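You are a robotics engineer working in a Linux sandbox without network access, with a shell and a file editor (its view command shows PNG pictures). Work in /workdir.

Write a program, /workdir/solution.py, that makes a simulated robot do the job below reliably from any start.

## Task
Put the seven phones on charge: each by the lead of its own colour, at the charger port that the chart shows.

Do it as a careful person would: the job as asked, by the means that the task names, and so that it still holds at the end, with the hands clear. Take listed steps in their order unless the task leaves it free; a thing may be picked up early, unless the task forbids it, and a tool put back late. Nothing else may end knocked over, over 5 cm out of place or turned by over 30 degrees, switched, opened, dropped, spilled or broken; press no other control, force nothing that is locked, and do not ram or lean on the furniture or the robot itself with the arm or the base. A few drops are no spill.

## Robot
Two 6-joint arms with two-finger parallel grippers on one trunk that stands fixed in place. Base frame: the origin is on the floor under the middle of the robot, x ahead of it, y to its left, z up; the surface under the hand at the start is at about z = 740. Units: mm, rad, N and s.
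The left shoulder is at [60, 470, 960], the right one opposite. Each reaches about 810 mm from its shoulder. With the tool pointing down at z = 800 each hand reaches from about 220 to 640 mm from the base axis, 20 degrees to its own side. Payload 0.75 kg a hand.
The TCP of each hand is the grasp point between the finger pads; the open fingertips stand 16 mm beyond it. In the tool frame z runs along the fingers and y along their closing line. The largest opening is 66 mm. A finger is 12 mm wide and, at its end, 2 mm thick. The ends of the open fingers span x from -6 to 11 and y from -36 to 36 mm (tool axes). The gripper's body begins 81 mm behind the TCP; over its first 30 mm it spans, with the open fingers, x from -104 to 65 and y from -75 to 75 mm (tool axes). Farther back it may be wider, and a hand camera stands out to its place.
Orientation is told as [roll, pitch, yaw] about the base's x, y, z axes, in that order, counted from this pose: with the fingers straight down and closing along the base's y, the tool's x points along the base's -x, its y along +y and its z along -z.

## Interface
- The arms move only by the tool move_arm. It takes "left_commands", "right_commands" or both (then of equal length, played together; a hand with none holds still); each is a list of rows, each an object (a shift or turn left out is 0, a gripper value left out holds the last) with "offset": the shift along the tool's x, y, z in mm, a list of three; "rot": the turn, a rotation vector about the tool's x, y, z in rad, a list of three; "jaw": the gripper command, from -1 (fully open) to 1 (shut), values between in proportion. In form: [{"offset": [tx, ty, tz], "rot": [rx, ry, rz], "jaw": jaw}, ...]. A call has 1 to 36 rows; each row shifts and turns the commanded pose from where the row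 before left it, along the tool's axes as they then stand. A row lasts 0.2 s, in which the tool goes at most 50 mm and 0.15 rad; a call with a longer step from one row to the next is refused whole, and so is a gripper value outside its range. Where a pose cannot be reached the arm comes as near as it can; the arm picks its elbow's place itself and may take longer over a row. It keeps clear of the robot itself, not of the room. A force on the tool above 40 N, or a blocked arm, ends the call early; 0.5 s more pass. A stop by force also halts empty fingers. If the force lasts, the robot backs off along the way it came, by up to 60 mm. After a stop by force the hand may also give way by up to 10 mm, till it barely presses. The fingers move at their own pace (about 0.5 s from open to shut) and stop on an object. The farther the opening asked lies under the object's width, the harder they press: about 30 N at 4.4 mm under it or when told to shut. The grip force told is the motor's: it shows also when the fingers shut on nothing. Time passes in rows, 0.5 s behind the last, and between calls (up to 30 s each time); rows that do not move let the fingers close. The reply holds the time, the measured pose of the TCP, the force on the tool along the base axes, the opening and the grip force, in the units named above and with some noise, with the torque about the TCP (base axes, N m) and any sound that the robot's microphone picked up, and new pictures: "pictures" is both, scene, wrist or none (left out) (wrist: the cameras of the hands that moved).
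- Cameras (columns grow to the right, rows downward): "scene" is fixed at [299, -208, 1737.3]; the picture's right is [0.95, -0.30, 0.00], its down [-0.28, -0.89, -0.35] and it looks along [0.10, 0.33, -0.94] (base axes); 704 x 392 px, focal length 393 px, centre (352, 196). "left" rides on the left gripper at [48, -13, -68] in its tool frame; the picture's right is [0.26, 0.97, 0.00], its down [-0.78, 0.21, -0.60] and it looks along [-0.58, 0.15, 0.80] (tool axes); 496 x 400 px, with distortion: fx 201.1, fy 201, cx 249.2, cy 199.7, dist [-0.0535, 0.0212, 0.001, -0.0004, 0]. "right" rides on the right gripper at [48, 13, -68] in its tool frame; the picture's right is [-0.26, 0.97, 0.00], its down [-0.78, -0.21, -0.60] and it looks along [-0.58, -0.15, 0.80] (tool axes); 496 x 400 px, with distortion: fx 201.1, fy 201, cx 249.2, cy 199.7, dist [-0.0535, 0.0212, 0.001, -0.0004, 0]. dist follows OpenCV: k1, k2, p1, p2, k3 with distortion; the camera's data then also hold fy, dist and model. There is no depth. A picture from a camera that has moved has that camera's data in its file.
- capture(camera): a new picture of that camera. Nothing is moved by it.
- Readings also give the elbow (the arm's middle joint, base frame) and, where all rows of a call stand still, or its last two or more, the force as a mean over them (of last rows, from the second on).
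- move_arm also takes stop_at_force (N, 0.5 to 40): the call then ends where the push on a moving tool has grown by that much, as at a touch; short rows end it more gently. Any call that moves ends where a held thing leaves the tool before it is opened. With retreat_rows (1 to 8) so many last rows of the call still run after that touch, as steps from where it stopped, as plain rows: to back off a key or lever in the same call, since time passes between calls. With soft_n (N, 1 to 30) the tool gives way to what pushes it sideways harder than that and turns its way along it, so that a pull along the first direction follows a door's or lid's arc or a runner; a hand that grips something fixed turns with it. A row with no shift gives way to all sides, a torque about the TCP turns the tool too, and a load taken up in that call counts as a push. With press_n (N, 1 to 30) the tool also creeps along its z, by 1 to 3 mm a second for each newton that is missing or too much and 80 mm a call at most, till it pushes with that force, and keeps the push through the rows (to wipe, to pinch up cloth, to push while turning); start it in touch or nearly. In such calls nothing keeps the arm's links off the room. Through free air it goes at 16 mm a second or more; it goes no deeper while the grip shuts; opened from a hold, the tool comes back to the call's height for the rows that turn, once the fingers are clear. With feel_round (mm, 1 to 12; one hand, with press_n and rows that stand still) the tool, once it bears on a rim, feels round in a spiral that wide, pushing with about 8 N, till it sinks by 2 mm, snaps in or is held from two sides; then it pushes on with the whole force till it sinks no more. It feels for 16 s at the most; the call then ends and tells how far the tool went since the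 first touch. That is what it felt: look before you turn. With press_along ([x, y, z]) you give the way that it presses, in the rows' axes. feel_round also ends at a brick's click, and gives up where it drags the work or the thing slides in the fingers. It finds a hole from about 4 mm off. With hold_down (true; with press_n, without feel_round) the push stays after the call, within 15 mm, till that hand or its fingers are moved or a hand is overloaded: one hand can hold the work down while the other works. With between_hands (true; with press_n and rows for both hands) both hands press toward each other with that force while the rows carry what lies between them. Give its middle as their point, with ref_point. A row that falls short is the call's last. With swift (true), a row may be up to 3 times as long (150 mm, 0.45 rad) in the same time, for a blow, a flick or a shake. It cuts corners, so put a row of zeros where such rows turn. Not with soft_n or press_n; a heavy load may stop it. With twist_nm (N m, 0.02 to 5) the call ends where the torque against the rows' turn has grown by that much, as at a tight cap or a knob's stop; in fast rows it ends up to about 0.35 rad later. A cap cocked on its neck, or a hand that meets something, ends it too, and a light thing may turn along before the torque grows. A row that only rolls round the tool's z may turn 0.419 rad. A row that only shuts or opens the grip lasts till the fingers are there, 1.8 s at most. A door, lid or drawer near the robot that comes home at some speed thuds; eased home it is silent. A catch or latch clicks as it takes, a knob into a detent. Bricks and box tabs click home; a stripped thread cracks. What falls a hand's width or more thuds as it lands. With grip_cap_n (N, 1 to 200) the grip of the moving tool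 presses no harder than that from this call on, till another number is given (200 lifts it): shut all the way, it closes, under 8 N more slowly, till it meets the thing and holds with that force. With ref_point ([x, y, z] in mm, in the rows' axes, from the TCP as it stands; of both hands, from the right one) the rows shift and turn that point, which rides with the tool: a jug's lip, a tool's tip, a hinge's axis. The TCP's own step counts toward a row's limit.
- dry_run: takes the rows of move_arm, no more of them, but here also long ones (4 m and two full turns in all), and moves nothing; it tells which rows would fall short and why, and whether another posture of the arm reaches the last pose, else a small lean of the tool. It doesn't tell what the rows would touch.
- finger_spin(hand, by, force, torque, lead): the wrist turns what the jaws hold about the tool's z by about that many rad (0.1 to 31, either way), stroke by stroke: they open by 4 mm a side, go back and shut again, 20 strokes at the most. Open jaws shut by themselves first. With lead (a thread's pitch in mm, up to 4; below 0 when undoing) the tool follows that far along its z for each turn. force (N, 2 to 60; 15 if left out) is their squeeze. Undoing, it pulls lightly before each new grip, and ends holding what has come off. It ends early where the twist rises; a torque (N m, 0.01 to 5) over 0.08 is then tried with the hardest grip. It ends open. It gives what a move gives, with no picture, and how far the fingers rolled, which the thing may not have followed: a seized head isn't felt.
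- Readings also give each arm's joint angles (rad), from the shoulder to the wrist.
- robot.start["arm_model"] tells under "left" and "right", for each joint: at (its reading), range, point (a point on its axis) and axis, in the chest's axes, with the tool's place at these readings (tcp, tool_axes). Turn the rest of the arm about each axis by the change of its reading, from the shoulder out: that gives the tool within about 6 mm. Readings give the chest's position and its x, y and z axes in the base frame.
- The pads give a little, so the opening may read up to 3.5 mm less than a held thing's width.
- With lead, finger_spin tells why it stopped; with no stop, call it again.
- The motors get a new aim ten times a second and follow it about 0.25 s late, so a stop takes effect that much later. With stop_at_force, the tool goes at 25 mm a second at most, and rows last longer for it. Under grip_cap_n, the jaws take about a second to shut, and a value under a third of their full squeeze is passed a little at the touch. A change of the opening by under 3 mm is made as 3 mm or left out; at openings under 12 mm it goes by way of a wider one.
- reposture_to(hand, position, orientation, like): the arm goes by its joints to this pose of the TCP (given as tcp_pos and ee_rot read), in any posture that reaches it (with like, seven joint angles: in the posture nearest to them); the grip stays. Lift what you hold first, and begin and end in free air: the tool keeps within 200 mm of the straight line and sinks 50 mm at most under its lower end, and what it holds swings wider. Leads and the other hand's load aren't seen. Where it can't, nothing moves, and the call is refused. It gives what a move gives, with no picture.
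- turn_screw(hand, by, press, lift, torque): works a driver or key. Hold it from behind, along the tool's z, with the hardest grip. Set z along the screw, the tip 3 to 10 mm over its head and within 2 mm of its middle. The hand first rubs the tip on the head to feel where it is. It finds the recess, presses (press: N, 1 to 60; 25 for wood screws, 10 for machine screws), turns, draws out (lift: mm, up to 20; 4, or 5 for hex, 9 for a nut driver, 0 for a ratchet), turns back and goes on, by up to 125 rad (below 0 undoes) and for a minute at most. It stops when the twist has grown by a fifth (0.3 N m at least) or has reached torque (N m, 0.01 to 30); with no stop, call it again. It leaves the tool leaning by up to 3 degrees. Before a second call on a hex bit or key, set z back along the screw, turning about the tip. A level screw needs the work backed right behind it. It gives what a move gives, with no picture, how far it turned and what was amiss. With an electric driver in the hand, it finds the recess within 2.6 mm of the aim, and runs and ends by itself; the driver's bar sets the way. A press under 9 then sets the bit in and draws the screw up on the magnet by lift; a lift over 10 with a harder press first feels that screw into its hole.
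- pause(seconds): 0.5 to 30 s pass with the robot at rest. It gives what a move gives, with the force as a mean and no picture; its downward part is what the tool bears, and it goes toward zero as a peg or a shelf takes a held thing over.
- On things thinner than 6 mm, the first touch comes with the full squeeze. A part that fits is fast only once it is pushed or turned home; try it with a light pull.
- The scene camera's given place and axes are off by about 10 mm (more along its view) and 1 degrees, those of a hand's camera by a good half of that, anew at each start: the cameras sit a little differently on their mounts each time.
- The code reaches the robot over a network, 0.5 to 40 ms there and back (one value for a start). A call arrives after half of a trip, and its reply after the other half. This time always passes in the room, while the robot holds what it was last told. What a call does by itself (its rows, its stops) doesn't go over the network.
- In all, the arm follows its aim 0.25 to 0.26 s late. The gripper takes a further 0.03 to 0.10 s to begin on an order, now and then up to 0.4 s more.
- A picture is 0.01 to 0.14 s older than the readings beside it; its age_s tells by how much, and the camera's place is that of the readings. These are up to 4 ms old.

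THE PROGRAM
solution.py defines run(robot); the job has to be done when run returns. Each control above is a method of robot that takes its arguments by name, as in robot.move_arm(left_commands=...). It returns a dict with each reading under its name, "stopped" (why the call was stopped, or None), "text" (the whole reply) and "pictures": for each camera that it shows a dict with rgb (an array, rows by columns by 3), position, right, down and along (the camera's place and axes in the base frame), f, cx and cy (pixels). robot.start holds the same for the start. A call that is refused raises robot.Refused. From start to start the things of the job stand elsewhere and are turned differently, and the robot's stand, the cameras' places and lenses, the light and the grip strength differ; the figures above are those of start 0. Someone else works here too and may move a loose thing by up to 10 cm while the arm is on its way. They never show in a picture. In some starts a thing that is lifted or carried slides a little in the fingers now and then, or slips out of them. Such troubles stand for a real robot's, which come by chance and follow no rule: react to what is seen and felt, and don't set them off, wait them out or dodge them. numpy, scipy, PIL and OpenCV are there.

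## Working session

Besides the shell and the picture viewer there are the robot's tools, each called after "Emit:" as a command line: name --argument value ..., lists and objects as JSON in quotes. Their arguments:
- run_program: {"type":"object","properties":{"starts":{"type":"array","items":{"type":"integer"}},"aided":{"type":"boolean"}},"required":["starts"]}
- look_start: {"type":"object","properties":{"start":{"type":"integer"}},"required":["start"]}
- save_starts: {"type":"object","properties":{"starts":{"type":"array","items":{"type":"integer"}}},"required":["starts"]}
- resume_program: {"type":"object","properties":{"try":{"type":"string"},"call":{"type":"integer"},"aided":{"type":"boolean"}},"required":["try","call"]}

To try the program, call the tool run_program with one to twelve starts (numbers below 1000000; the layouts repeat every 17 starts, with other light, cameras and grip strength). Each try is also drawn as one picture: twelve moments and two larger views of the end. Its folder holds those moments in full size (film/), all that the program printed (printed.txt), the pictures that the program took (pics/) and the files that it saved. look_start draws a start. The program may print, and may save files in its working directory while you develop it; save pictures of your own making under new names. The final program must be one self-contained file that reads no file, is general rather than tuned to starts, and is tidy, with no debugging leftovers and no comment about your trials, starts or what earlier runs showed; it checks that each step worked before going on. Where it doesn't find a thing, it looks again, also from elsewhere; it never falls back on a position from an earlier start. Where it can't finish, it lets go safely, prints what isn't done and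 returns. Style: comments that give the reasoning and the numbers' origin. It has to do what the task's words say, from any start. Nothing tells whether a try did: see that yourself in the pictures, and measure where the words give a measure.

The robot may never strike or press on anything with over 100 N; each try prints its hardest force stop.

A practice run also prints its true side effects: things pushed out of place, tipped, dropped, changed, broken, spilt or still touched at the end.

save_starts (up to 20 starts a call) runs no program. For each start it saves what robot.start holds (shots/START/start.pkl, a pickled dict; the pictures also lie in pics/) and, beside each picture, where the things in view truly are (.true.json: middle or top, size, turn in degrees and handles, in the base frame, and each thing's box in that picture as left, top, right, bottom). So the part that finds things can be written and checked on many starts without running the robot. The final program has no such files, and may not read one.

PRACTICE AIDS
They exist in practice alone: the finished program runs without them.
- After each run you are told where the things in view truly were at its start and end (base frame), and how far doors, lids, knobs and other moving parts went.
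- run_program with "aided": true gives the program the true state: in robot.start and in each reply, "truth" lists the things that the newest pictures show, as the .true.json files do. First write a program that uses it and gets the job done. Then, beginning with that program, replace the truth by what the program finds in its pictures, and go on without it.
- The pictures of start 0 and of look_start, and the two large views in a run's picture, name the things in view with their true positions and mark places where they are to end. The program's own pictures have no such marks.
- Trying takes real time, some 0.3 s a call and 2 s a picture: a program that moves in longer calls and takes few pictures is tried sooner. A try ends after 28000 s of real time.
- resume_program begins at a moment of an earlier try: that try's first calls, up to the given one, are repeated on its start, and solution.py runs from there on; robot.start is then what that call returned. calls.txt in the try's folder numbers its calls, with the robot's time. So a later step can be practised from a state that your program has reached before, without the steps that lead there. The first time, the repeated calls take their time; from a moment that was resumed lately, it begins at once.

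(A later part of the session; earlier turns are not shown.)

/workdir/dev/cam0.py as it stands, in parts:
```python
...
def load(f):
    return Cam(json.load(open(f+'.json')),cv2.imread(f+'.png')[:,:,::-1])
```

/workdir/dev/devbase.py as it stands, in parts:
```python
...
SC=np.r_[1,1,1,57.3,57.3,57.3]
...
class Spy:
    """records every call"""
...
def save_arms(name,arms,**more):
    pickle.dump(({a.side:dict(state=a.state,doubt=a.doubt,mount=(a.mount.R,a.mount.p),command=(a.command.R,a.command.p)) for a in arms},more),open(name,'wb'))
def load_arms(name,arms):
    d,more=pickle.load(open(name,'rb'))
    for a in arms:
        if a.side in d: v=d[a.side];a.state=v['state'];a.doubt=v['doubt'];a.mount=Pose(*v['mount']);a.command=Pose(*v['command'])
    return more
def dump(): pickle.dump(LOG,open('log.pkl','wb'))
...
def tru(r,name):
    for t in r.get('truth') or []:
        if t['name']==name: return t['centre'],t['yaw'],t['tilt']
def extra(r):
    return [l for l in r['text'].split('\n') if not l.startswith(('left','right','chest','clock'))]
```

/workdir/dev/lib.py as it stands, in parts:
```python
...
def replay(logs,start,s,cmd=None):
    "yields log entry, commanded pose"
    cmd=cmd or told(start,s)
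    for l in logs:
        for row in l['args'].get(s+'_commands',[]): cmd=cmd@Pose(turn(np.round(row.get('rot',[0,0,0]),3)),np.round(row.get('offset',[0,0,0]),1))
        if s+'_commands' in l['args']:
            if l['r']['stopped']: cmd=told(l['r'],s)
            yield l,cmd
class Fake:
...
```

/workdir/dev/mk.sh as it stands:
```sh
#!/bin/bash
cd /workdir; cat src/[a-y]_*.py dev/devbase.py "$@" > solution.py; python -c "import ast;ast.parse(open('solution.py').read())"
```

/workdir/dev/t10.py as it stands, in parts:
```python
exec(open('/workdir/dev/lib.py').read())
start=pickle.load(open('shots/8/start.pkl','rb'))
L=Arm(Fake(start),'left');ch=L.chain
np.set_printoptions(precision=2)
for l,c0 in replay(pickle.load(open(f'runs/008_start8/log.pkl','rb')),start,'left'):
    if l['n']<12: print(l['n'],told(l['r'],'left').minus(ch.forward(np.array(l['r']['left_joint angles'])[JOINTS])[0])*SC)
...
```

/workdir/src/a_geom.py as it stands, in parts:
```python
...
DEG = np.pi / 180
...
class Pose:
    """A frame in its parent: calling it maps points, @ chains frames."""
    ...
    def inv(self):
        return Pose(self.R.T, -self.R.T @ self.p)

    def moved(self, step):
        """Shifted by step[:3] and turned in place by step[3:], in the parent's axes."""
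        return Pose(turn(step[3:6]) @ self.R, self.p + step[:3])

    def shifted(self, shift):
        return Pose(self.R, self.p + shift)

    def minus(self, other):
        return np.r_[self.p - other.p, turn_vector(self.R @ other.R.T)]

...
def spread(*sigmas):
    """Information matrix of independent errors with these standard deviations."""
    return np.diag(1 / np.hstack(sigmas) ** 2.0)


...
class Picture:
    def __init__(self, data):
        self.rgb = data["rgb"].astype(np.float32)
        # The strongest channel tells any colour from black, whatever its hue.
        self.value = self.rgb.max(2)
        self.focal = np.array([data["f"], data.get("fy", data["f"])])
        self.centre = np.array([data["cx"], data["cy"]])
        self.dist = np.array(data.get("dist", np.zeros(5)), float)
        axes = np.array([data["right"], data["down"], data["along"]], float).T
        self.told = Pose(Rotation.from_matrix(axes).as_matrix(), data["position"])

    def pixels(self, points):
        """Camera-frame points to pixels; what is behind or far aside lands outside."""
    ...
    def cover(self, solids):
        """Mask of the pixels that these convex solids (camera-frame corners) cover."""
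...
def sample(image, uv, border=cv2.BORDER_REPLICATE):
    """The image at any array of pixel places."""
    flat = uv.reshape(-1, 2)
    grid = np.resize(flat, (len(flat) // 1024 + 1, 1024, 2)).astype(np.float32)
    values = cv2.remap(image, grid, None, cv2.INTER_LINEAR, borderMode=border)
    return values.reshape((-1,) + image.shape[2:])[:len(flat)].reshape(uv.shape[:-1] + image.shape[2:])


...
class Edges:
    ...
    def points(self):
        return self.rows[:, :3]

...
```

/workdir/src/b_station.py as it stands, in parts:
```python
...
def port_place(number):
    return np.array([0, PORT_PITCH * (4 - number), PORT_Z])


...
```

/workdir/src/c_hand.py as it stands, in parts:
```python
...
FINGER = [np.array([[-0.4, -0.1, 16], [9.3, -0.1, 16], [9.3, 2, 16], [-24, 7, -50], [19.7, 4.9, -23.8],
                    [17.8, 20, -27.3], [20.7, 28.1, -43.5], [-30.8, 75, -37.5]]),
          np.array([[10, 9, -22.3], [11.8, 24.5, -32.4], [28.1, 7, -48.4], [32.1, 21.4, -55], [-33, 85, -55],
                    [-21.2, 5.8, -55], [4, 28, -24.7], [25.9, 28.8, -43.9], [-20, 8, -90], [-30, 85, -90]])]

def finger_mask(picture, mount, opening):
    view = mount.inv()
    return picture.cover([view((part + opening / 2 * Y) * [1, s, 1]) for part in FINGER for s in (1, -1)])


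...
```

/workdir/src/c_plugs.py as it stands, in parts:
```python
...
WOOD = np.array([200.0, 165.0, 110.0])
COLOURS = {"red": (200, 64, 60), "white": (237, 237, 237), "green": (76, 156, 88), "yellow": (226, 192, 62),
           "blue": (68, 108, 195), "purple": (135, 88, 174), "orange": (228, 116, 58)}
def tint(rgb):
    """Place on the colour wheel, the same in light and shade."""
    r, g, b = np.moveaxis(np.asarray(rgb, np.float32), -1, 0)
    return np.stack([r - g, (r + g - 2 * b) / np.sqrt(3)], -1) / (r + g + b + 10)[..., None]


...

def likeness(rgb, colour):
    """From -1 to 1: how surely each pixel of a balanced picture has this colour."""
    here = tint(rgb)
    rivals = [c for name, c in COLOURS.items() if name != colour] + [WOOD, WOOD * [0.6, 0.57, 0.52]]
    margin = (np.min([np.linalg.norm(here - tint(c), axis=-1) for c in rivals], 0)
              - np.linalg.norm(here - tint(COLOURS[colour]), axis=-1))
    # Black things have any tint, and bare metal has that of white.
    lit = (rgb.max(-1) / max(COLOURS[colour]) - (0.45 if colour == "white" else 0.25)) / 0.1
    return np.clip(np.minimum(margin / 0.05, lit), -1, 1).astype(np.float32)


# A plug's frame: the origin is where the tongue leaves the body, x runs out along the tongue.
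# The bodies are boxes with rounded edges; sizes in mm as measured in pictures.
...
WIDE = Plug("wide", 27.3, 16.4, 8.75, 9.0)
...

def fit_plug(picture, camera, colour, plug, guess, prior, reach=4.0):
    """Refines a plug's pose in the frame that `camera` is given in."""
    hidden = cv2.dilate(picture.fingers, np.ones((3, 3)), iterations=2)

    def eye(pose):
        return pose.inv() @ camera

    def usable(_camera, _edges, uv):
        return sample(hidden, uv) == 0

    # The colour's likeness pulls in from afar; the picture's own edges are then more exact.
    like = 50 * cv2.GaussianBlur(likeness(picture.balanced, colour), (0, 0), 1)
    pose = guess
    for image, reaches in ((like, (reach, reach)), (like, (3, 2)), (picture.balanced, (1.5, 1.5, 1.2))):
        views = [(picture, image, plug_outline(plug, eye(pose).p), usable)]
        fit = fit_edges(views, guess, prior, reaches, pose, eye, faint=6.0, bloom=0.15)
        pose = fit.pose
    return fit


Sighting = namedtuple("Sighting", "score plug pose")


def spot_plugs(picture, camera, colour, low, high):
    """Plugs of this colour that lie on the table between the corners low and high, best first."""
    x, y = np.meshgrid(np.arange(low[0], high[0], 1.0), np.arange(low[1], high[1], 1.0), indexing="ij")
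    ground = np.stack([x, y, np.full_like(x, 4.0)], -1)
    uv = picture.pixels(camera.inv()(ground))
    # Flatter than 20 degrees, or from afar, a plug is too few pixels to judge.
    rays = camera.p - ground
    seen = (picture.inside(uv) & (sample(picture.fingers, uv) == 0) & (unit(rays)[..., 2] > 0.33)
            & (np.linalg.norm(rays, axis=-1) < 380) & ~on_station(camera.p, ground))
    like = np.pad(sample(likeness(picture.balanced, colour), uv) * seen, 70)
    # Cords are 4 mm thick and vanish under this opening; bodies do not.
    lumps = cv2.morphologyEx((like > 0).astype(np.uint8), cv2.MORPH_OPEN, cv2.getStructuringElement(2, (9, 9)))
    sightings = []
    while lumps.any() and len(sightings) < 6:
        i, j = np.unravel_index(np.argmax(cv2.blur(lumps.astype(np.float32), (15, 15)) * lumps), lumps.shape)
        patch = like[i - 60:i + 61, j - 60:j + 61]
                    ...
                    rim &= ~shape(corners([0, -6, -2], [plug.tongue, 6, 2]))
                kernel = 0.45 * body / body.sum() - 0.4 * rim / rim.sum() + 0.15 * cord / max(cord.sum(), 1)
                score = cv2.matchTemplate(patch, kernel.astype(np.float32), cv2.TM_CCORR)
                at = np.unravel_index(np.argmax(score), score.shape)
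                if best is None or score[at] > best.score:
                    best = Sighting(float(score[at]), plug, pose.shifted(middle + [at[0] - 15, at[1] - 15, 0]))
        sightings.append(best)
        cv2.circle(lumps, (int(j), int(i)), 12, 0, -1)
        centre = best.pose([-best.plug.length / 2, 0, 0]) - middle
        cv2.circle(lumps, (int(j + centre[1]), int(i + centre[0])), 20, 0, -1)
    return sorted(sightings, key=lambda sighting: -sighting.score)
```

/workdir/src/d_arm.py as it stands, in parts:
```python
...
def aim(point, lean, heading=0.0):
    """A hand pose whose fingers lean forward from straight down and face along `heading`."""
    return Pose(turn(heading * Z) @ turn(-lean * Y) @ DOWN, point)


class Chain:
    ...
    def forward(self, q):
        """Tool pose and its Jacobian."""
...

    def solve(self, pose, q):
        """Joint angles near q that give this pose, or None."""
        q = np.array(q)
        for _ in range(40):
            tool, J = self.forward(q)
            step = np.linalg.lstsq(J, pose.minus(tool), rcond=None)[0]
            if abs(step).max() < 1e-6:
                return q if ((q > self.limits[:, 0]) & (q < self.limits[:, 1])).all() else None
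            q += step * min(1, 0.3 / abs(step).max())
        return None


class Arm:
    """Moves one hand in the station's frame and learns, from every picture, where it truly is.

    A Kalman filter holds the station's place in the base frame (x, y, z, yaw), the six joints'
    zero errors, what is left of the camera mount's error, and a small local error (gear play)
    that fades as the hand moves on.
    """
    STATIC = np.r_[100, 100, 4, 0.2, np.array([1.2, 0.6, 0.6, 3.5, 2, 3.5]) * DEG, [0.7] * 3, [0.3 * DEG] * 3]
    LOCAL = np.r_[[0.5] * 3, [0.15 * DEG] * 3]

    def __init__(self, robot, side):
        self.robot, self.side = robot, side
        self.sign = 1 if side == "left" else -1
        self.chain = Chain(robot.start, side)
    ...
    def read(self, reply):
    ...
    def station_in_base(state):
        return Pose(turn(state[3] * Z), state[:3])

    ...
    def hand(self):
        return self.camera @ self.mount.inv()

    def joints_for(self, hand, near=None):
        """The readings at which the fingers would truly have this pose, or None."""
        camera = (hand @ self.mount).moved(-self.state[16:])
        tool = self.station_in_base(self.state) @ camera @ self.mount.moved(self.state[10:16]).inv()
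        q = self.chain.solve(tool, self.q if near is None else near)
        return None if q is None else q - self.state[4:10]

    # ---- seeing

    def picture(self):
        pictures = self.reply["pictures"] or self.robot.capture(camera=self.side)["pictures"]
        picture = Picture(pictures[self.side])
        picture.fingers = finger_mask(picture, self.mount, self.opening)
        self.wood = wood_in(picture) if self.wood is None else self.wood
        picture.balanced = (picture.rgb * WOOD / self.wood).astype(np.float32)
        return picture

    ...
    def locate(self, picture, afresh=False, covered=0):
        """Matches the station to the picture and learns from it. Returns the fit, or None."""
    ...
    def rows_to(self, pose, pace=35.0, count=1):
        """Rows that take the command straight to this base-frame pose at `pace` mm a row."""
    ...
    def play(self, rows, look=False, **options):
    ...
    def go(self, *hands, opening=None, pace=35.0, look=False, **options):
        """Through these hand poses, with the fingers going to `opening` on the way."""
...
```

View /workdir/runs/013_start8/snap.png

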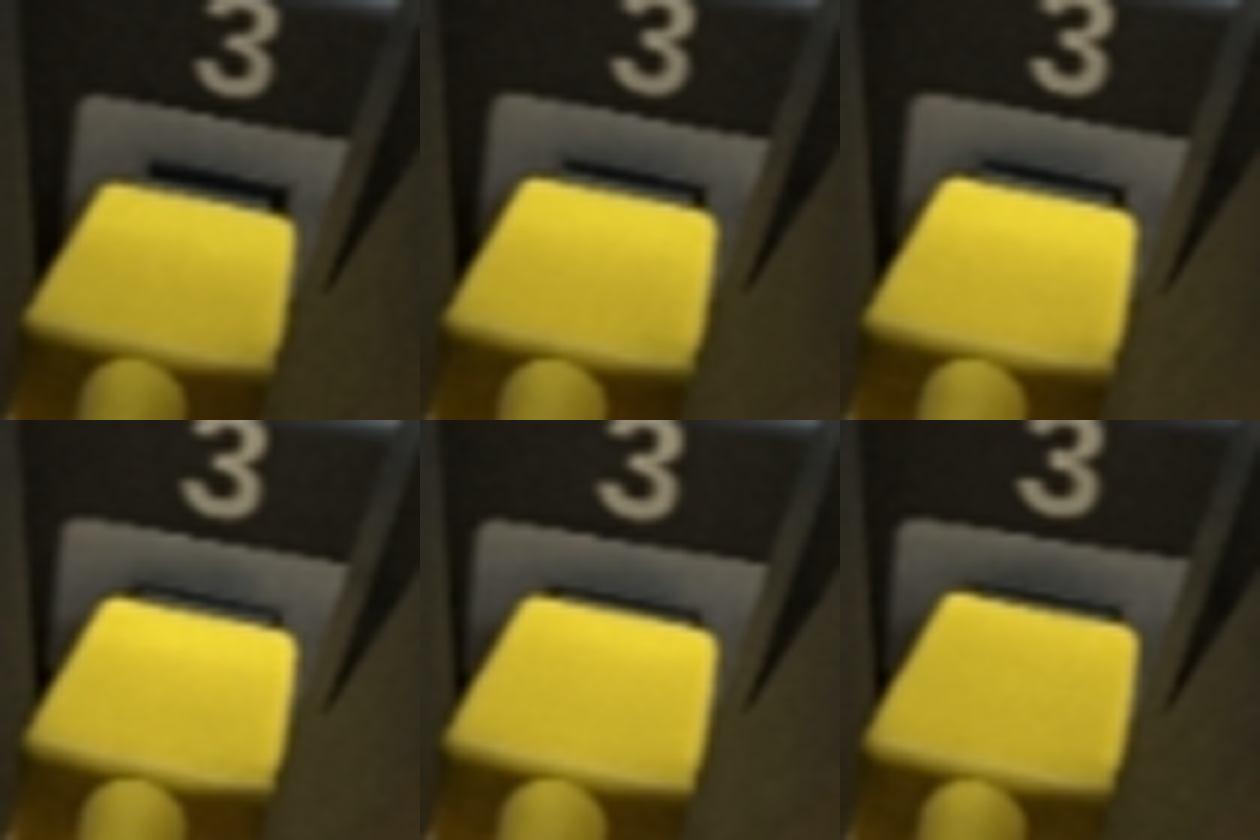

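```bash
cd /workdir; cat > dev/e3.py <<'E'
K=np.array([80,200,250,58,150,20.])*1e3
def compliance(a,point):
    tool,J=a.chain.forward(a.q);r=tool.R@point
    Jp=J[:3]+np.cross(J[3:].T,r).T
    return J@(Jp.T/K[:,None])
def run(robot):
    robot=Spy(robot);L=Arm(robot,'left');R=Arm(robot,'right')
    m=load_arms('/workdir/runs/008_start8/arms.pkl',[L,R]);L.wood=np.array([205.,168,110])
    held=Pose(*m['held'])@Pose(np.eye(3),[10.5+18.5-9-2.8,0.3,1.7])
    L.play(L.rows_to(L.command.shifted([-30,0,0]))+[{},{}],True)
    p=L.picture();f=fit_plug(p,L.mount,'yellow',WIDE,held,spread(4,.3,4,1*DEG,5*DEG,1*DEG));held=f.pose@Pose(np.eye(3),[9,0,0])
    port=port_place(3)
    def tip(): return (L.hand@held).p-port
    def step(d,look=False): L.play(L.rows_to(L.command.shifted(L.station_in_base(L.state).R@d),count=3)+[{}]*2,look)
    ims=[]
    def snap():
        p=L.picture();u=p.pixels(L.mount.inv()(held.p));ims.append(cv2.resize(cv2.getRectSubPix(p.rgb[:,:,::-1].astype(np.uint8),(70,70),(float(u[0]),float(u[1]))),None,fx=6,fy=6,interpolation=cv2.INTER_CUBIC)[::-1,::-1])
    off=np.zeros(3)
    A=Pose(np.eye(3),port+off)@held.inv()
    L.go(A.shifted([-35,0,0]),A.shifted([-15,0,0]),pace=10,look=True);f=L.locate(L.picture())
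    for x in (-10,-7,-5,-4,-3,-2,-1,0):
        d=off+x*X-tip();d[0]=min(d[0],1.0) if x>-3 else d[0];d[1:]*=.6
        step(d);print('  ',x,tip(),L.force,extra(L.reply))
    print(compliance(L,held.p)*SC[:,None])
    for k in range(15):
        L.play(L.rows_to(L.command.moved(compliance(L,held.p)@(2*X)),count=3)+[{}]*3,k%3==2)
        print('  push',k,tip(),L.reply.get('left_mean force'),(L.command.minus(L.told)*SC).round(1),extra(L.reply),tru(L.reply,'wide yellow plug'))
        if k%3==2: snap()
    snap()
    cv2.imwrite('snap.png',np.vstack([np.hstack(ims[:3]),np.hstack(ims[3:])]))
    save_arms('arms.pkl',[L,R],held=(held.R,held.p));dump()
E
dev/mk.sh dev/e3.py
```

```text
(no output)
```

Emit:
resume_program --try "008_start8" --call 30 --aided true

```text
start 8: the program ran to its end; ended at 83 s after 25 calls; force stops 0; side effects: ch yellow lead a is still touched; picture: runs/014_start8/film.png
truly, at the start (base frame, mm): red lead middle [250.0, 216.0, 742.0]; wide red plug middle [326.0, 295.0, 744.0], turned -56.0 degrees; narrow red plug middle [350.0, 256.0, 744.0], turned -56.0 degrees; white lead middle [345.0, 347.0, 742.0]; wide white plug middle [452.0, 372.0, 744.0], turned -89.0 degrees; narrow white plug middle [451.0, 326.0, 744.0], turned -89.0 degrees; green lead middle [278.0, 82.0, 742.0]; wide green plug middle [380.0, 123.0, 744.0], turned -80.0 degrees; narrow green plug middle [385.0, 78.0, 744.0], turned -80.0 degrees; yellow lead middle [357.0, 119.0, 743.0]; wide yellow plug middle [463.0, 148.0, 744.0], turned -88.0 degrees; narrow yellow plug middle [463.0, 102.0, 744.0], turned -88.0 degrees; blue lead middle [284.0, -134.0, 742.0]; wide blue plug middle [382.0, -85.0, 744.0], turned -76.0 degrees; narrow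 blue plug middle [391.0, -130.0, 744.0], turned -76.0 degrees; purple lead middle [288.0, -60.0, 742.0]
truly, at the end (base frame, mm): red lead middle [250.0, 216.0, 742.0]; wide red plug middle [326.0, 295.0, 744.0], turned -56.0 degrees; white lead middle [345.0, 347.0, 742.0]; wide white plug middle [452.0, 372.0, 744.0], turned -89.0 degrees; narrow white plug middle [451.0, 326.0, 744.0], turned -89.0 degrees; green lead middle [278.0, 82.0, 742.0]; wide green plug middle [380.0, 123.0, 744.0], turned -80.0 degrees; narrow green plug middle [385.0, 78.0, 744.0], turned -80.0 degrees; yellow lead middle [378.0, 125.0, 750.0]; wide yellow plug middle [499.0, 136.0, 761.0], turned -90.0 degrees; narrow yellow plug middle [467.0, 101.0, 744.0], turned -82.0 degrees; blue lead middle [284.0, -134.0, 742.0]; wide blue plug middle [382.0, -85.0, 744.0], turned -76.0 degrees; narrow blue plug middle [391.0, -130.0, 744.0], turned -76.0 degrees; purple lead middle [288.0, -60.0, 742.0]; wide purple plug middle [369.0, 15.0, 744.0], turned -59.0 degrees
   -10 [-10.59  -0.28   0.99] [-5.5  4.9  2.8] []
   -7 [-6.77 -0.    0.15] [-5.3  4.4  3.9] []
   -5 [-5.76  0.01  0.57] [-5.9  4.6  2.8] []
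   -4 [-3.66 -0.25  0.44] [-5.4  4.6  1.7] []
   -3 [-3.47  0.   -0.89] [-4.9  4.7  3. ] []
   -2 [-1.86 -0.3  -0.15] [-5.2  5.   2.3] []
   -1 [-1.65 -0.4  -0.15] [-4.8  5.1  1.7] []
   0 [-1.47 -0.56 -0.21] [-5.9  5.   2. ] []
[[ 1.81  1.38  0.78]
 [ 1.24  3.06 -0.71]
 [ 0.75 -0.73  1.82]
 [-0.03  0.1  -0.13]
 [-0.12  0.08 -0.19]
 [ 0.16  0.45 -0.05]]
  push 0 [-0.57 -0.51 -0.39] [-5.61, 2.82, 2.54] [ 5.5  3.2  0.6 -0.3 -0.2  0.6] [] ([492.0, 136.0, 759.0], -89.0, 92)
  push 1 [-0.17 -0.61 -0.36] [-8.49, 4.73, 1.55] [ 8.8  5.8  2.1 -0.3 -0.4  0.8] [] ([493.0, 136.0, 759.0], -89.0, 92)
  push 2 [ 0.33 -0.94 -0.46] [-8.38, 2.59, 1.45] [11.9  8.5  3.7 -0.5 -0.6  1.3] [] ([493.0, 136.0, 759.0], -89.0, 92)
  push 3 [ 1.84 -0.78  0.24] [-9.46, 1.35, 1.97] [14.  10.8  4.7 -0.4 -0.6  1.6] [] ([494.0, 136.0, 760.0], -89.0, 91)
  push 4 [ 1.92 -0.87  0.24] [-11.64, 2.0, 2.21] [17.5 13.4  6.3 -0.4 -0.8  1.8] [] ([495.0, 136.0, 760.0], -89.0, 91)
  push 5 [ 2.13 -0.96  0.14] [-13.61, 2.24, 0.81] [20.9 15.9  7.9 -0.6 -1.   2.3] [] ([495.0, 136.0, 760.0], -89.0, 91)
  push 6 [ 2.22 -0.91  0.08] [-16.23, 3.49, 1.52] [24.5 18.5  9.3 -0.7 -1.6  2.6] [] ([495.0, 136.0, 760.0], -89.0, 91)
  push 7 [ 3.24 -1.15  0.87] [-17.9, 3.18, 0.72] [27.1 21.2 10.2 -0.7 -1.5  2.9] [] ([496.0, 136.0, 760.0], -89.0, 89)
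  push 8 [ 3.44 -1.22  0.86] [-18.93, 2.03, 1.38] [30.5 23.8 11.7 -0.6 -1.8  3.1] [] ([496.0, 136.0, 760.0], -89.0, 89)
  push 9 [ 3.52 -1.27  0.83] [-21.39, 3.42, 1.37] [34.  26.5 13.1 -0.7 -2.2  3.4] [] ([496.0, 136.0, 760.0], -89.0, 89)
  push 10 [ 7.53 -0.48  1.98] [-18.5, 0.38, 0.26] [33.5 28.  13.8 -0.6 -1.9  3.9] [] ([498.0, 136.0, 761.0], -90.0, 87)
  push 11 [ 7.85 -0.29  2.3 ] [-23.72, 4.03, 0.51] [36.8 30.5 15.  -0.7 -2.2  4. ] [] ([499.0, 136.0, 761.0], -91.0, 86)
  push 12 [ 8.16 -0.56  2.72] [-24.22, 2.78, 1.45] [40.  33.3 16.1 -0.7 -2.4  4.5] [] ([499.0, 136.0, 761.0], -90.0, 85)
  push 13 [ 9.16 -0.69  3.03] [-26.19, 2.81, 0.36] [42.7 36.1 17.3 -0.7 -2.6  4.6] [] ([499.0, 136.0, 761.0], -90.0, 85)
  push 14 [ 9.86 -0.58  3.41] [-27.58, 3.76, -1.27] [45.6 38.6 18.6 -0.6 -2.8  4.9] [] ([499.0, 136.0, 761.0], -90.0, 85)
```

```bash
cd /workdir; python -c "
import pickle
L=pickle.load(open('runs/014_start8/log.pkl','rb'))
k0=set(L[0]['r'])
for l in L: print(l['n'],{k:l['r'][k] for k in set(l['r'])-k0},l['r']['left_opening'],l['r']['left_ft_torque'])
print(L[20]['r']['text'][:600])
" | tail -28
```

```text
16 {} 15.8 [-0.03, 0.09, 0.01]
17 {} 15.8 [-0.14, 0.03, -0.07]
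18 {} 15.8 [-0.09, 0.13, -0.16]
19 {} 15.8 [-0.02, 0.19, -0.02]
20 {} 15.8 [-0.18, 0.2, -0.09]
21 {} 15.8 [-0.11, 0.22, -0.12]
22 {} 15.8 [-0.25, 0.18, -0.13]
23 {} 15.8 [-0.06, 0.19, -0.13]
24 {} 16.0 [-0.16, 0.26, -0.06]
25 {} 15.8 [-0.22, 0.19, -0.22]
clock: 76.2
left_tcp_pos: [479.5, 148.3, 774.2]
left_ee_rot: [0.024, -0.602, -0.005]
left_force: [-19.9, 1.0, -0.3]
left_mean force: [-18.5, 0.38, 0.26]
left_ft_torque: [-0.11, 0.22, -0.12]
left_opening: 15.8
left_grasp_force: 28.5
left_joint angles: [0.817, 0.691, 0.0, 1.674, -0.939, 0.557, 1.581]
left_elbow: [222.1, 297.0, 1152.9]
right_tcp_pos: [298.8, -449.6, 997.1]
right_ee_rot: [0.016, 0.0, -0.002]
right_force: [0.9, 0.5, 0.3]
right_mean force: [0.24, 0.28, 0.08]
right_ft_torque: [-0.02, 0.05, -0.03]
right_opening: 65.9
right_grasp_force: 0.2
right_joint angles: [0.072, -0.372, 0.0, 2.15
```

View /workdir/runs/014_start8/snap.png

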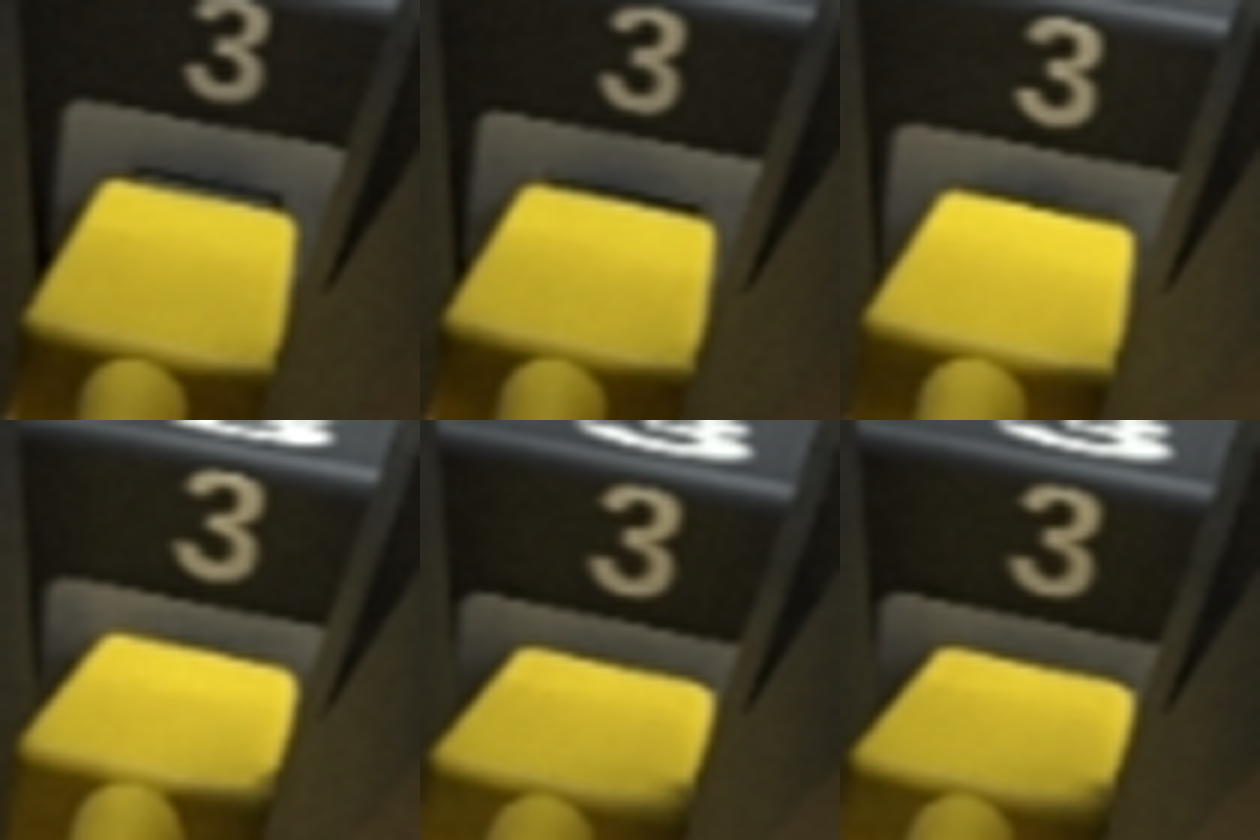

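```bash
cd /workdir; cat > dev/t8.py <<'E'
exec(open('/workdir/dev/lib.py').read())
start=pickle.load(open('shots/8/start.pkl','rb'))
L=Arm(Fake(start),'left');ch=L.chain
for l,c0 in replay(pickle.load(open(f'runs/008_start8/log.pkl','rb')),start,'left'): pass
E=[];T=[];G=[]
for run,a,b in (('014',9,25),('013',9,22),('009',2,11)):
  for l,cmd in replay(pickle.load(open(f'runs/{run}_start8/log.pkl','rb')),start,'left',c0):
    if not a<=l['n']<=b: continue
    r=l['r'];L.read(r);q=L.q;qc=ch.solve(cmd,q)
    J=ch.forward(q)[1];F=np.array(r.get('left_mean force',r['left_force']));M=np.array(r['left_ft_torque'])
    E.append(qc-q);T.append(-(J[:3].T@F/1000+J[3:].T@M));G.append(run)
E=np.array(E);T=np.array(T);G=np.array(G)
print(np.c_[E*1e3,T][G=='014'])
for g in np.unique(G):
  print(g,[np.polyfit(E[G==g,j],T[G==g,j],1)[0].round() for j in range(6)])
E
python dev/t8.py
```

```text
[[  -4.88    3.36   -1.41   -2.04   -8.06    4.76    0.21   -0.09   -1.92   -0.41   -0.88   -0.08]
 [  -5.98    4.26   -2.89   -4.3    -7.27    7.1     0.02   -0.2    -2.29   -0.49   -0.92   -0.06]
 [ -13.26    0.83   -3.81   -0.35   -7.07    1.66   -0.66    0.12   -1.62   -0.38   -0.6     0.03]
 [ -20.91   -0.93   -5.26   -2.96   -7.01    0.38   -0.86   -0.86   -3.02   -0.71   -0.8    -0.01]
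 [ -28.13   -3.03   -6.05   -7.37   -6.37    6.12   -1.64   -0.81   -2.62   -0.69   -0.57    0.05]
 [ -34.51   -4.66   -7.77   -1.56   -5.22   -2.2    -2.49   -0.51   -2.41   -0.76   -0.32    0.04]
 [ -42.29   -5.72  -10.59   -4.09   -4.32   -4.85   -2.98   -0.68   -3.01   -1.     -0.28    0.  ]
 [ -49.97   -7.36  -12.54   -7.4    -4.6    -1.5    -3.45   -1.66   -3.95   -1.22   -0.41   -0.02]
 [ -56.84   -8.22  -12.49  -22.62   -6.56   12.2    -3.85   -1.68   -4.66   -1.38   -0.56   -0.02]
 [ -64.44   -9.1   -14.88  -17.52   -6.36    3.55   -4.61   -2.36   -5.33   -1.54   -0.47    0.09]
 [ -71.89   -9.96  -17.6   -21.13   -5.91    2.38   -5.28   -2.08   -5.18   -1.68   -0.38    0.01]
 [ -78.78  -10.58  -18.69  -33.09   -6.87   11.22   -5.57   -2.48   -6.1    -1.94   -0.52   -0.02]
 [ -79.71  -12.48  -20.25  -19.29    0.42    2.25   -5.91   -2.34   -4.9    -1.67    0.09    0.04]
 [ -87.29  -13.08  -22.42  -23.25   -1.64    1.62   -6.06   -3.24   -7.06   -2.16   -0.53   -0.03]
 [ -94.76  -12.88  -25.54  -26.49   -1.37    3.71   -6.75   -2.78   -6.72   -2.06   -0.45    0.08]
 [-101.21  -14.11  -26.23  -31.63   -1.49    4.74   -7.31   -3.58   -7.53   -2.43   -0.43   -0.04]
 [-108.04  -14.11  -30.77  -29.08   -0.02   -2.5    -7.51   -4.64   -8.52   -2.52   -0.46    0.06]]
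009 [np.float64(70.0), np.float64(268.0), np.float64(230.0), np.float64(65.0), np.float64(132.0), np.float64(5.0)]
013 [np.float64(81.0), np.float64(117.0), np.float64(232.0), np.float64(55.0), np.float64(-47.0), np.float64(-1.0)]
014 [np.float64(76.0), np.float64(204.0), np.float64(231.0), np.float64(57.0), np.float64(56.0), np.float64(-3.0)]
```

```bash
cd /workdir
cat dev/t6.py; python - <<'E'
import pickle
L=pickle.load(open('/workdir/runs/007_start8/log.pkl','rb'))
for l in L:
    r=l['r'];s='left' if 'left_commands' in l['args'] else 'right'
    print(l['n'],s,r[s+'_tcp_pos'],r[s+'_ee_rot'],list(r['pictures']))
E
```

```text
exec(open('dev/lib.py').read())
OUT=[];ims=[]
for run in sorted(glob.glob('runs/007*')):
    st=pickle.load(open(run+'/start.pkl','rb'));log=pickle.load(open(run+'/log.pkl','rb'))
    for side in ('left','right'):
        a=Arm(Fake(st),side);sh=[]
        for l in [l for l in log if l['tag']=='f' and l['side']==side][:2]: a.read(l['r']);sh.append((a.picture(),a.opening))
        a.mount=fit_mount(side,sh);first=True;views=[]
        for l in log:
            if l['tag']!='s' or l['side']!=side or not l['r']['pictures']: continue
            a.read(l['r']);pic=a.picture();f=a.locate(pic,first);first=False;print(f and round(f.share,2),end=' ');views.append((pic,a.q))
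        print()
        for k,(pic,q) in enumerate(views+[(p,None) for p,_ in sh[:0]]):
            cam=a.camera_at(q,np.r_[a.state[:16],np.zeros(6)]);items=[];t=time.time()
            for c in COLOURS:
                for s in spot_plugs(pic,cam,c,[-300,-450],[60,450]):
                    if s.score>.55:
                        f=fit_plug(pic,cam,c,s.plug,s.pose,spread([3,3,.7],[1.5*DEG,1.5*DEG,10*DEG]));items.append((s.plug,f.pose))
                        OUT.append((run,side,k,c,s.plug.name,s.score,f.share,len(f.seated),np.r_[f.pose.p,f.pose.heading*57.3],np.linalg.norm(cam.p-f.pose.p)))
            if k in ((9,11) if side=='left' else (6,8)): ims.append(show(pic,cam,items,1)[130:])
grid(ims,4);pickle.dump(OUT,open('dev/pl.pkl','wb'))
for o in sorted(OUT,key=lambda o:(o[0],o[3],o[4])):
    if 'start7' in o[0]: print(o[1:5],'%.2f %.2f'%o[5:7],o[7],o[8],int(o[9]))Traceback (most recent call last):
  File "<stdin>", line 4, in <module>
KeyError: 'args'
```

```bash
cd /workdir; cat > dev/t11.py <<'E'
exec(open('/workdir/dev/lib.py').read())
start=pickle.load(open('shots/8/start.pkl','rb'))
L=Arm(Fake(start),'left');ch=L.chain;print(ch.limits.T, L.q)
def sol(p,lean,hd):
    q=L.q
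    for f in (0,.33,.66,1):
        q=ch.solve(aim(p,lean*f*DEG,hd*DEG),q)
        if q is None: return None
    return q
for x in (300,380,460,540):
  for y in (480,380,280,180,80,-20,-100):
    s=''
    for hd in (-60,-35,-15,0,15,35,60):
        s+=' | '
        for lean in (15,25,35,45):
            q=sol([x,y,760],lean,hd);s+=' --' if q is None else '%3d'%(q[4]/DEG)
    print('%4d %4d'%(x,y),s)
E
python dev/t11.py
```

```text
[[-3.05 -1.82  0.03 -3.05 -1.83 -3.05]
 [ 3.05  1.22  3.11  3.05  2.2   3.05]] [ 0.48  0.19  1.54 -0.    1.44  0.48]
 300  480  |  19 26 36 45 |  12 20 -- -- |   5 19 -- -- |  -1-19-41-67 |   4 18 -- -- |  10 20 -- -- |  18 25 35 --
 300  380  |  13 20 32 -- |   5 16 -- -- |   2-16-37 -- |   7 17 -- -- |  12 19 33 -- |  18 25 34 45 |  26 33 42 51
 300  280  |  11 13 28 -- |   7  9-28-49 |  11 13 28 -- |  16 19 29 42 |  21 25 33 44 |  28 34 41 50 |  36 44 52 61
 300  180  |  15  5 18 -- |  16  8 19 36 |  22 18 25 37 |  27 27 32 41 |  32 34 40 48 |  39 45 52 60 |  47 56 65 74
 300   80  |  25  9 -7 -- |  28 17 17 27 |  34 28 30 37 |  39 37 40 46 |  45 46 50 57 |  52 58 64 72 |  61 70 80 90
 300  -20  |  38 22  6-11 |  42 30 23 25 |  48 42 39 42 |  54 51 52 55 |  61 62 64 69 |  70 75 82 -- |  80 -- -- --
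 300 -100  |  -- -- -- -- |  -- -- -- -- |  -- -- -- -- |  -- -- -- -- |  -- -- -- -- |  -- -- -- -- |  -- -- -- --
 380  480  |  26 29 37 46 |  17 18 28 41 |  11 10 26 -- |   8 -7-26-46 |  10  9 26 -- |  16 16 28 42 |  24 28 35 45
 380  380  |  20 22 30 41 |  12 11 25 -- |  10 -6-24-44 |  12  9 24 -- |  16 15 26 41 |  23 25 32 43 |  32 36 44 52
 380  280  |  19 15 23 37 |  14 -2 18-37 |  16  8 20 37 |  20 16 24 37 |  25 24 30 40 |  32 34 40 48 |  41 47 54 62
 380  180  |  23 12 15 29 |  22  7 11 28 |  26 17 19 31 |  30 26 28 37 |  35 34 38 45 |  43 46 51 58 |  52 59 67 75
 380   80  |  32 17  6 18 |  33 19 11 20 |  37 29 26 31 |  42 38 37 42 |  48 47 49 53 |  56 59 64 70 |  66 74 83 93
 380  -20  |  45 28 11  5 |  48 33 21 19 |  53 43 37 37 |  59 53 50 51 |  66 64 65 67 |  77 82 -- -- |  -- -- -- --
 380 -100  |  -- -- -- -- |  -- -- -- -- |  -- -- -- -- |  -- -- -- -- |  -- -- -- -- |  -- -- -- -- |  -- -- -- --
 460  480  |  33 34 39 47 |  25 20 25 36 |  19  9 17 33 |  18  2-14-32 |  19  7 16 33 |  24 19 24 35 |  32 33 37 45
 460  380  |  29 27 31 40 |  22 13 18 32 |  19  3-13-31 |  20  8 15 31 |  23 16 21 33 |  29 27 31 40 |  39 41 46 54
 460  280  |  29 22 24 33 |  24  9 10 26 |  24  9 11 26 |  26 17 18 29 |  31 25 27 35 |  38 37 41 47 |  47 51 57 64
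 460  180  |  33 21 17 25 |  30 14  2-19 |  32 20 15 23 |  36 28 26 31 |  41 37 37 42 |  49 49 52 57 |  59 64 71 78
 460   80  |  41 26 14 15 |  41 24 10 12 |  44 32 24 25 |  49 41 37 38 |  55 50 49 52 |  64 64 67 71 |  75 83 -- --
 460  -20  |  -- -- -- -- |  -- -- -- -- |  -- -- -- -- |  -- -- -- -- |  -- -- -- -- |  -- -- -- -- |  -- -- -- --
 460 -100  |  -- -- -- -- |  -- -- -- -- |  -- -- -- -- |  -- -- -- -- |  -- -- -- -- |  -- -- -- -- |  -- -- -- --
 540  480  |  43 41 44 49 |  34 26 25 32 |  29 16 11 23 |  28 12 -4-21 |  29 15 10 22 |  33 25 24 31 |  42 40 42 47
 540  380  |  40 35 35 40 |  32 21 17 25 |  29 13 -4 20 |  30 15  8 21 |  32 21 18 26 |  38 33 33 38 |  48 48 51 57
 540  280  |  40 32 29 33 |  34 19 10 18 |  33 18  5 16 |  36 23 16 22 |  39 30 27 31 |  46 43 43 47 |  56 59 63 68
 540  180  |  45 32 24 25 |  41 24  8 -9 |  42 27 15 16 |  45 33 26 27 |  50 42 38 40 |  58 55 55 58 |  70 73 79 85
 540   80  |  -- -- -- -- |  -- -- -- -- |  -- -- -- -- |  -- -- -- -- |  -- -- -- -- |  -- -- -- -- |  -- -- -- --
 540  -20  |  -- -- -- -- |  -- -- -- -- |  -- -- -- -- |  -- -- -- -- |  -- -- -- -- |  -- -- -- -- |  -- -- -- --
 540 -100  |  -- -- -- -- |  -- -- -- -- |  -- -- -- -- |  -- -- -- -- |  -- -- -- -- |  -- -- -- -- |  -- -- -- --
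```

```bash
cd /workdir; cat >> dev/t11.py <<'E'
print('---')
for x,z,ys in ((490,776,(260,190,146,100,54,8,-38,-63)),(540,812,(375,268,184,100,75,40,16,-10))):
  for y in ys:
    s=''
    for lean in (15,20,25,30,35,40,45,50):
        p=np.array([x-15,y,z-19])+16*np.array([-np.sin(lean*DEG),0,np.cos(lean*DEG)])
        q=sol(p,lean,0);s+='|     --    ' if q is None else '|%3d %4d%3d'%(q[2]/DEG,q[3]/DEG,q[4]/DEG)
    print('%4d %4d'%(x,y),s)
E
python dev/t11.py | sed -n '/---$/,$p' | tail -17; python - <<'E'
import pickle,glob,json,numpy as np
for i in range(17):
    s=pickle.load(open(f'/workdir/shots/{i}/start.pkl','rb'))
    print(i,s['chest position'],end=';')
E
```

```text
---
 490  260 |104  -14 31|108  -24 25|112  -39 21|115  -61 18|118  -84 19|120 -102 23|122 -114 29|124 -122 35
 490  190 | 93  -14 37| 97  -23 32|101  -35 28|104  -50 26|107  -66 25|109  -82 27|111  -94 31|113 -103 36
 490  146 | 85  -14 42| 89  -22 37| 92  -32 33| 96  -44 31| 99  -58 30|101  -71 30|103  -83 33|105  -93 37
 490  100 | 74  -14 48| 78  -21 43| 82  -29 39| 86  -39 36| 89  -51 35| 91  -62 35| 93  -73 36| 95  -83 39
 490   54 | 60  -13 56| 65  -19 51| 70  -27 46| 73  -35 43| 77  -45 41| 79  -55 40| 81  -64 41| 83  -74 43
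 490    8 |     --    |     --    |     --    |     --    |     --    |     --    |     --    |     --    
 490  -38 |     --    |     --    |     --    |     --    |     --    |     --    |     --    |     --    
 490  -63 |     --    |     --    |     --    |     --    |     --    |     --    |     --    |     --    
 540  375 |102   -5 34|107  -10 27|111  -17 19|115  -34 13|119  -73  9|122 -119 11|125 -139 18|128 -149 26
 540  268 | 92  -10 40| 97  -16 34|101  -25 27|105  -39 22|109  -58 19|112  -82 19|115 -101 23|117 -115 28
 540  184 | 79  -11 48| 84  -17 42| 89  -25 36| 93  -36 32| 96  -49 28| 99  -64 27|102  -80 28|104  -93 31
 540  100 | 59  -11 59| 65  -17 52| 70  -23 47| 74  -31 42| 78  -41 39| 82  -52 37| 85  -64 36| 87  -75 37
 540   75 |     --    |     --    |     --    |     --    |     --    |     --    | 78  -60 39| 81  -70 40
 540   40 |     --    |     --    |     --    |     --    |     --    |     --    |     --    |     --    
 540   16 |     --    |     --    |     --    |     --    |     --    |     --    |     --    |     --    
 540  -10 |     --    |     --    |     --    |     --    |     --    |     --    |     --    |     --    
0 [-0.2, 0.1, 959.8];1 [-0.0, 0.1, 960.4];2 [0.1, 0.0, 959.9];3 [0.1, -0.0, 960.0];4 [0.1, -0.1, 960.1];5 [-0.0, -0.1, 960.1];6 [0.1, 0.1, 960.0];7 [-0.2, 0.0, 960.0];8 [0.0, -0.1, 960.2];9 [-0.0, -0.1, 960.2];10 [-0.1, 0.1, 959.9];11 [-0.0, 0.0, 959.9];12 [0.2, 0.1, 960.1];13 [-0.2, -0.2, 960.0];14 [-0.0, -0.0, 960.1];15 [0.0, 0.0, 960.0];16 [0.0, -0.1, 960.1];
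```

```bash
cd /workdir; python - <<'E'
s=open('src/c_hand.py').read()
s=s.replace('''def finger_mask(picture, mount, opening):
    view = mount.inv()
    return picture.cover([view((part + opening / 2 * Y) * [1, s, 1]) for part in FINGER for s in (1, -1)])
''','''def finger_mask(picture, mount, opening, sides=(1, -1)):
    view = mount.inv()
    return picture.cover([view((part + opening / 2 * Y) * [1, s, 1]) for part in FINGER for s in sides])
''')
open('src/c_hand.py','w').write(s)

s=open('src/c_plugs.py').read()
old=s[s.index('def likeness'):s.index("# A plug's frame")]
new='''def likeness(picture, colour):
    """From -1 to 1: how surely each pixel has this colour."""
    if colour not in picture.likeness:
        here = tint(picture.balanced)

        def distance(rgb):
            return cv2.magnitude(*(here - tint(rgb)).transpose(2, 0, 1).copy())

        rivals = [c for name, c in COLOURS.items() if name != colour] + [WOOD, WOOD * [0.6, 0.57, 0.52]]
        margin = np.min([distance(c) for c in rivals], 0) - distance(COLOURS[colour])
        # Black things have any tint, and bare metal has that of white.
        lit = (picture.balanced.max(-1) / max(COLOURS[colour]) - (0.45 if colour == "white" else 0.25)) / 0.1
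        picture.likeness[colour] = np.clip(np.minimum(margin / 0.05, lit), -1, 1).astype(np.float32)
    return picture.likeness[colour]


'''
s=s.replace(old,new)
s=s.replace("return np.stack([r - g, (r + g - 2 * b) / np.sqrt(3)], -1)","return np.stack([r - g, (r + g - 2 * b) / 3 ** 0.5], -1)")
s=s.replace("likeness(picture.balanced, colour)","likeness(picture, colour)")
s=s.replace('''def fit_plug(picture, camera, colour, plug, guess, prior, reach=4.0):
    """Refines a plug's pose in the frame that `camera` is given in."""
    hidden = cv2.dilate(picture.fingers, np.ones((3, 3)), iterations=2)
''','''def fit_plug(picture, camera, colour, plug, guess, prior, reach=4.0, hidden=None):
    """Refines a plug's pose in the frame that `camera` is given in."""
    hidden = cv2.dilate(picture.fingers if hidden is None else hidden, np.ones((3, 3)), iterations=2)
''')
s=s.replace('''    return sorted(sightings, key=lambda sighting: -sighting.score)''','''    # One body also matches, less well, when it is taken the wrong way round or half off.
    sightings.sort(key=lambda sighting: -sighting.score)
    return [one for k, one in enumerate(sightings) if one.score > 0.55
            and all(np.linalg.norm(one.middle - better.middle) > 14 for better in sightings[:k])]''')
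s=s.replace('''Sighting = namedtuple("Sighting", "score plug pose")
''','''class Sighting(namedtuple("Sighting", "score plug pose")):
    @property
    def middle(self):
        return self.pose(-self.plug.length / 2 * X)
''')
s=s.replace("centre = best.pose([-best.plug.length / 2, 0, 0]) - middle","centre = best.middle - middle")
s=s.replace('''def spot_plugs(picture, camera, colour, low, high):
    """Plugs of this colour that lie on the table between the corners low and high, best first."""
''','''def spot_plugs(picture, camera, colour, around, radius, covered=0):
    """Plugs of this colour that lie on the table near the point `around`, best first."""
    low, high = around - radius, np.minimum(around + radius, [120, 500, 0])
''')
s=s.replace("(sample(picture.fingers, uv) == 0) & (unit","(sample(picture.fingers | covered, uv) == 0) & (unit")
open('src/c_plugs.py','w').write(s)

s=open('src/a_geom.py').read()
s=s.replace('''        self.told = Pose(Rotation.from_matrix(axes).as_matrix(), data["position"])
''','''        self.told = Pose(Rotation.from_matrix(axes).as_matrix(), data["position"])
        self.likeness = {}
''')
open('src/a_geom.py','w').write(s)

s=open('src/d_arm.py').read()
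old=s[s.index('    def solve(self, pose, q):'):s.index('class Arm:')]
new='''    def solve(self, pose, q):
        """Joint angles near q that give this pose, or None."""
        q = np.array(q, float)
        for _ in range(40):
            tool, J = self.forward(q)
            step = np.linalg.lstsq(J, pose.minus(tool), rcond=None)[0]
            if abs(step).max() < 1e-6:
                return q
            q += step * min(1, 0.4 / abs(step).max())
        return None

    def posture(self, pose):
        """The one set of joint angles for this pose with the elbow up and the wrist bent its usual way."""
        away = pose.p - self.points[0]
        turned = self.axes[0, 2] * np.arctan2(away[1], away[0])
        q = self.solve(pose, [turned, 0.6, 1.6, -0.5, 0.8, turned + 0.5])
        if q is not None and np.sin(q[4]) < 0:
            q = self.solve(pose, q * [1, 1, 1, 1, -1, 1] + [0, 0, 0, np.pi, 0, np.pi])
        if q is None:
            return None
        q = (q + np.pi) % (2 * np.pi) - np.pi
        return q if ((q > self.limits[:, 0] + 0.1) & (q < self.limits[:, 1] - 0.1)).all() else None


'''
s=s.replace(old,new)
old=s[s.index('    def joints_for(self, hand, near=None):'):s.index('    # ---- seeing')]
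new='''    def joints_for(self, hand):
        """The readings at which the fingers would truly have this pose, or None."""
        camera = (hand @ self.mount).moved(-self.state[16:])
        q = self.chain.posture(self.station_in_base(self.state) @ camera @ self.mount.moved(self.state[10:16]).inv())
        return None if q is None else q - self.state[4:10]

'''
s=s.replace(old,new)
open('src/d_arm.py','w').write(s)
E
cat > dev/t11.py <<'E'
exec(open('/workdir/dev/lib.py').read())
start=pickle.load(open('shots/8/start.pkl','rb'))
L=Arm(Fake(start),'left');ch=L.chain;R=Arm(Fake(start),'right')
print(ch.posture(aim([450,100,800],.5,.2)),R.chain.posture(aim([450,-100,800],.5,-.2)))
t=time.time()
for x,z,ys in ((490,776,(54,8,-38,-63)),(540,812,(75,40,16,-10,-30)),(400,760,(0,-50,-80,-110,-140))):
  for y in ys:
    s=''
    for lean in (15,20,25,30,35,40,45,50):
        p=np.array([x-15,y,z-19])+16*np.array([-np.sin(lean*DEG),0,np.cos(lean*DEG)])
        q=ch.posture(aim(p,lean*DEG));s+='|     --    ' if q is None else '|%3d %4d%3d'%(q[2]/DEG,q[3]/DEG,q[4]/DEG)
    print('%4d %4d'%(x,y),s)
print(time.time()-t)
# seed robustness
rng=np.random.default_rng(0);bad=0;n=0
for i in range(600):
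    P=aim([rng.uniform(250,560),rng.uniform(-100,520),rng.uniform(750,950)],rng.uniform(-20,45)*DEG,rng.uniform(-70,70)*DEG)
    q=ch.posture(P)
    if q is None:
        for k in range(6):
            q=ch.solve(P,[.7,.6,1.6,rng.uniform(-2,2),.6,rng.uniform(-2,2)])
            if q is not None:
                q=(q+np.pi)%(2*np.pi)-np.pi
                if q[4]>0 and ((q>ch.limits[:,0]+.1)&(q<ch.limits[:,1]-.1)).all(): bad+=1;print(P.p,q);break
    else: n+=1
print(bad,n)
E
python dev/t11.py
```

```text
[ 0.92  0.72  1.46 -0.62  0.83  1.51] [ 0.92  0.72  1.46 -0.62  0.83  1.51]
 490   54 | 60  -13 56| 65  -19 51| 70  -27 46| 73  -35 43| 77  -45 41| 79  -55 40| 81  -64 41| 83  -74 43
 490    8 | 41  -12 66| 48  -18 60| 53  -24 55| 58  -32 51| 62  -40 48| 65  -48 47| 67  -57 46| 69  -65 47
 490  -38 |     --    |     --    |     --    |     --    |     --    |     --    |     --    |     --    
 490  -63 |     --    |     --    |     --    |     --    |     --    |     --    |     --    |     --    
 540   75 | 50  -11 63| 57  -16 57| 63  -23 51| 68  -30 46| 72  -39 42| 75  -49 40| 78  -60 39| 81  -70 40
 540   40 | 32  -11 72| 43  -16 64| 50  -22 57| 56  -28 52| 61  -36 48| 65  -45 45| 68  -55 44| 71  -64 43
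 540   16 |     --    |     --    | 38  -21 64| 46  -27 57| 51  -34 53| 56  -43 49| 60  -51 47| 63  -60 46
 540  -10 |     --    |     --    |     --    |     --    |     --    | 44  -40 55| 49  -48 52| 52  -56 50
 540  -30 |     --    |     --    |     --    |     --    |     --    |     --    |     --    |     --    
 400    0 | 64  -15 55| 67  -22 52| 70  -29 49| 73  -37 48| 75  -45 47| 77  -53 47| 78  -60 49| 79  -67 51
 400  -50 |     --    | 46  -20 63| 50  -26 59| 53  -33 57| 56  -40 56| 58  -47 55| 60  -54 55| 60  -60 57
 400  -80 |     --    |     --    |     --    |     --    |     --    |     --    |     --    |     --    
 400 -110 |     --    |     --    |     --    |     --    |     --    |     --    |     --    |     --    
 400 -140 |     --    |     --    |     --    |     --    |     --    |     --    |     --    |     --    
0.35869526863098145
0 514
```

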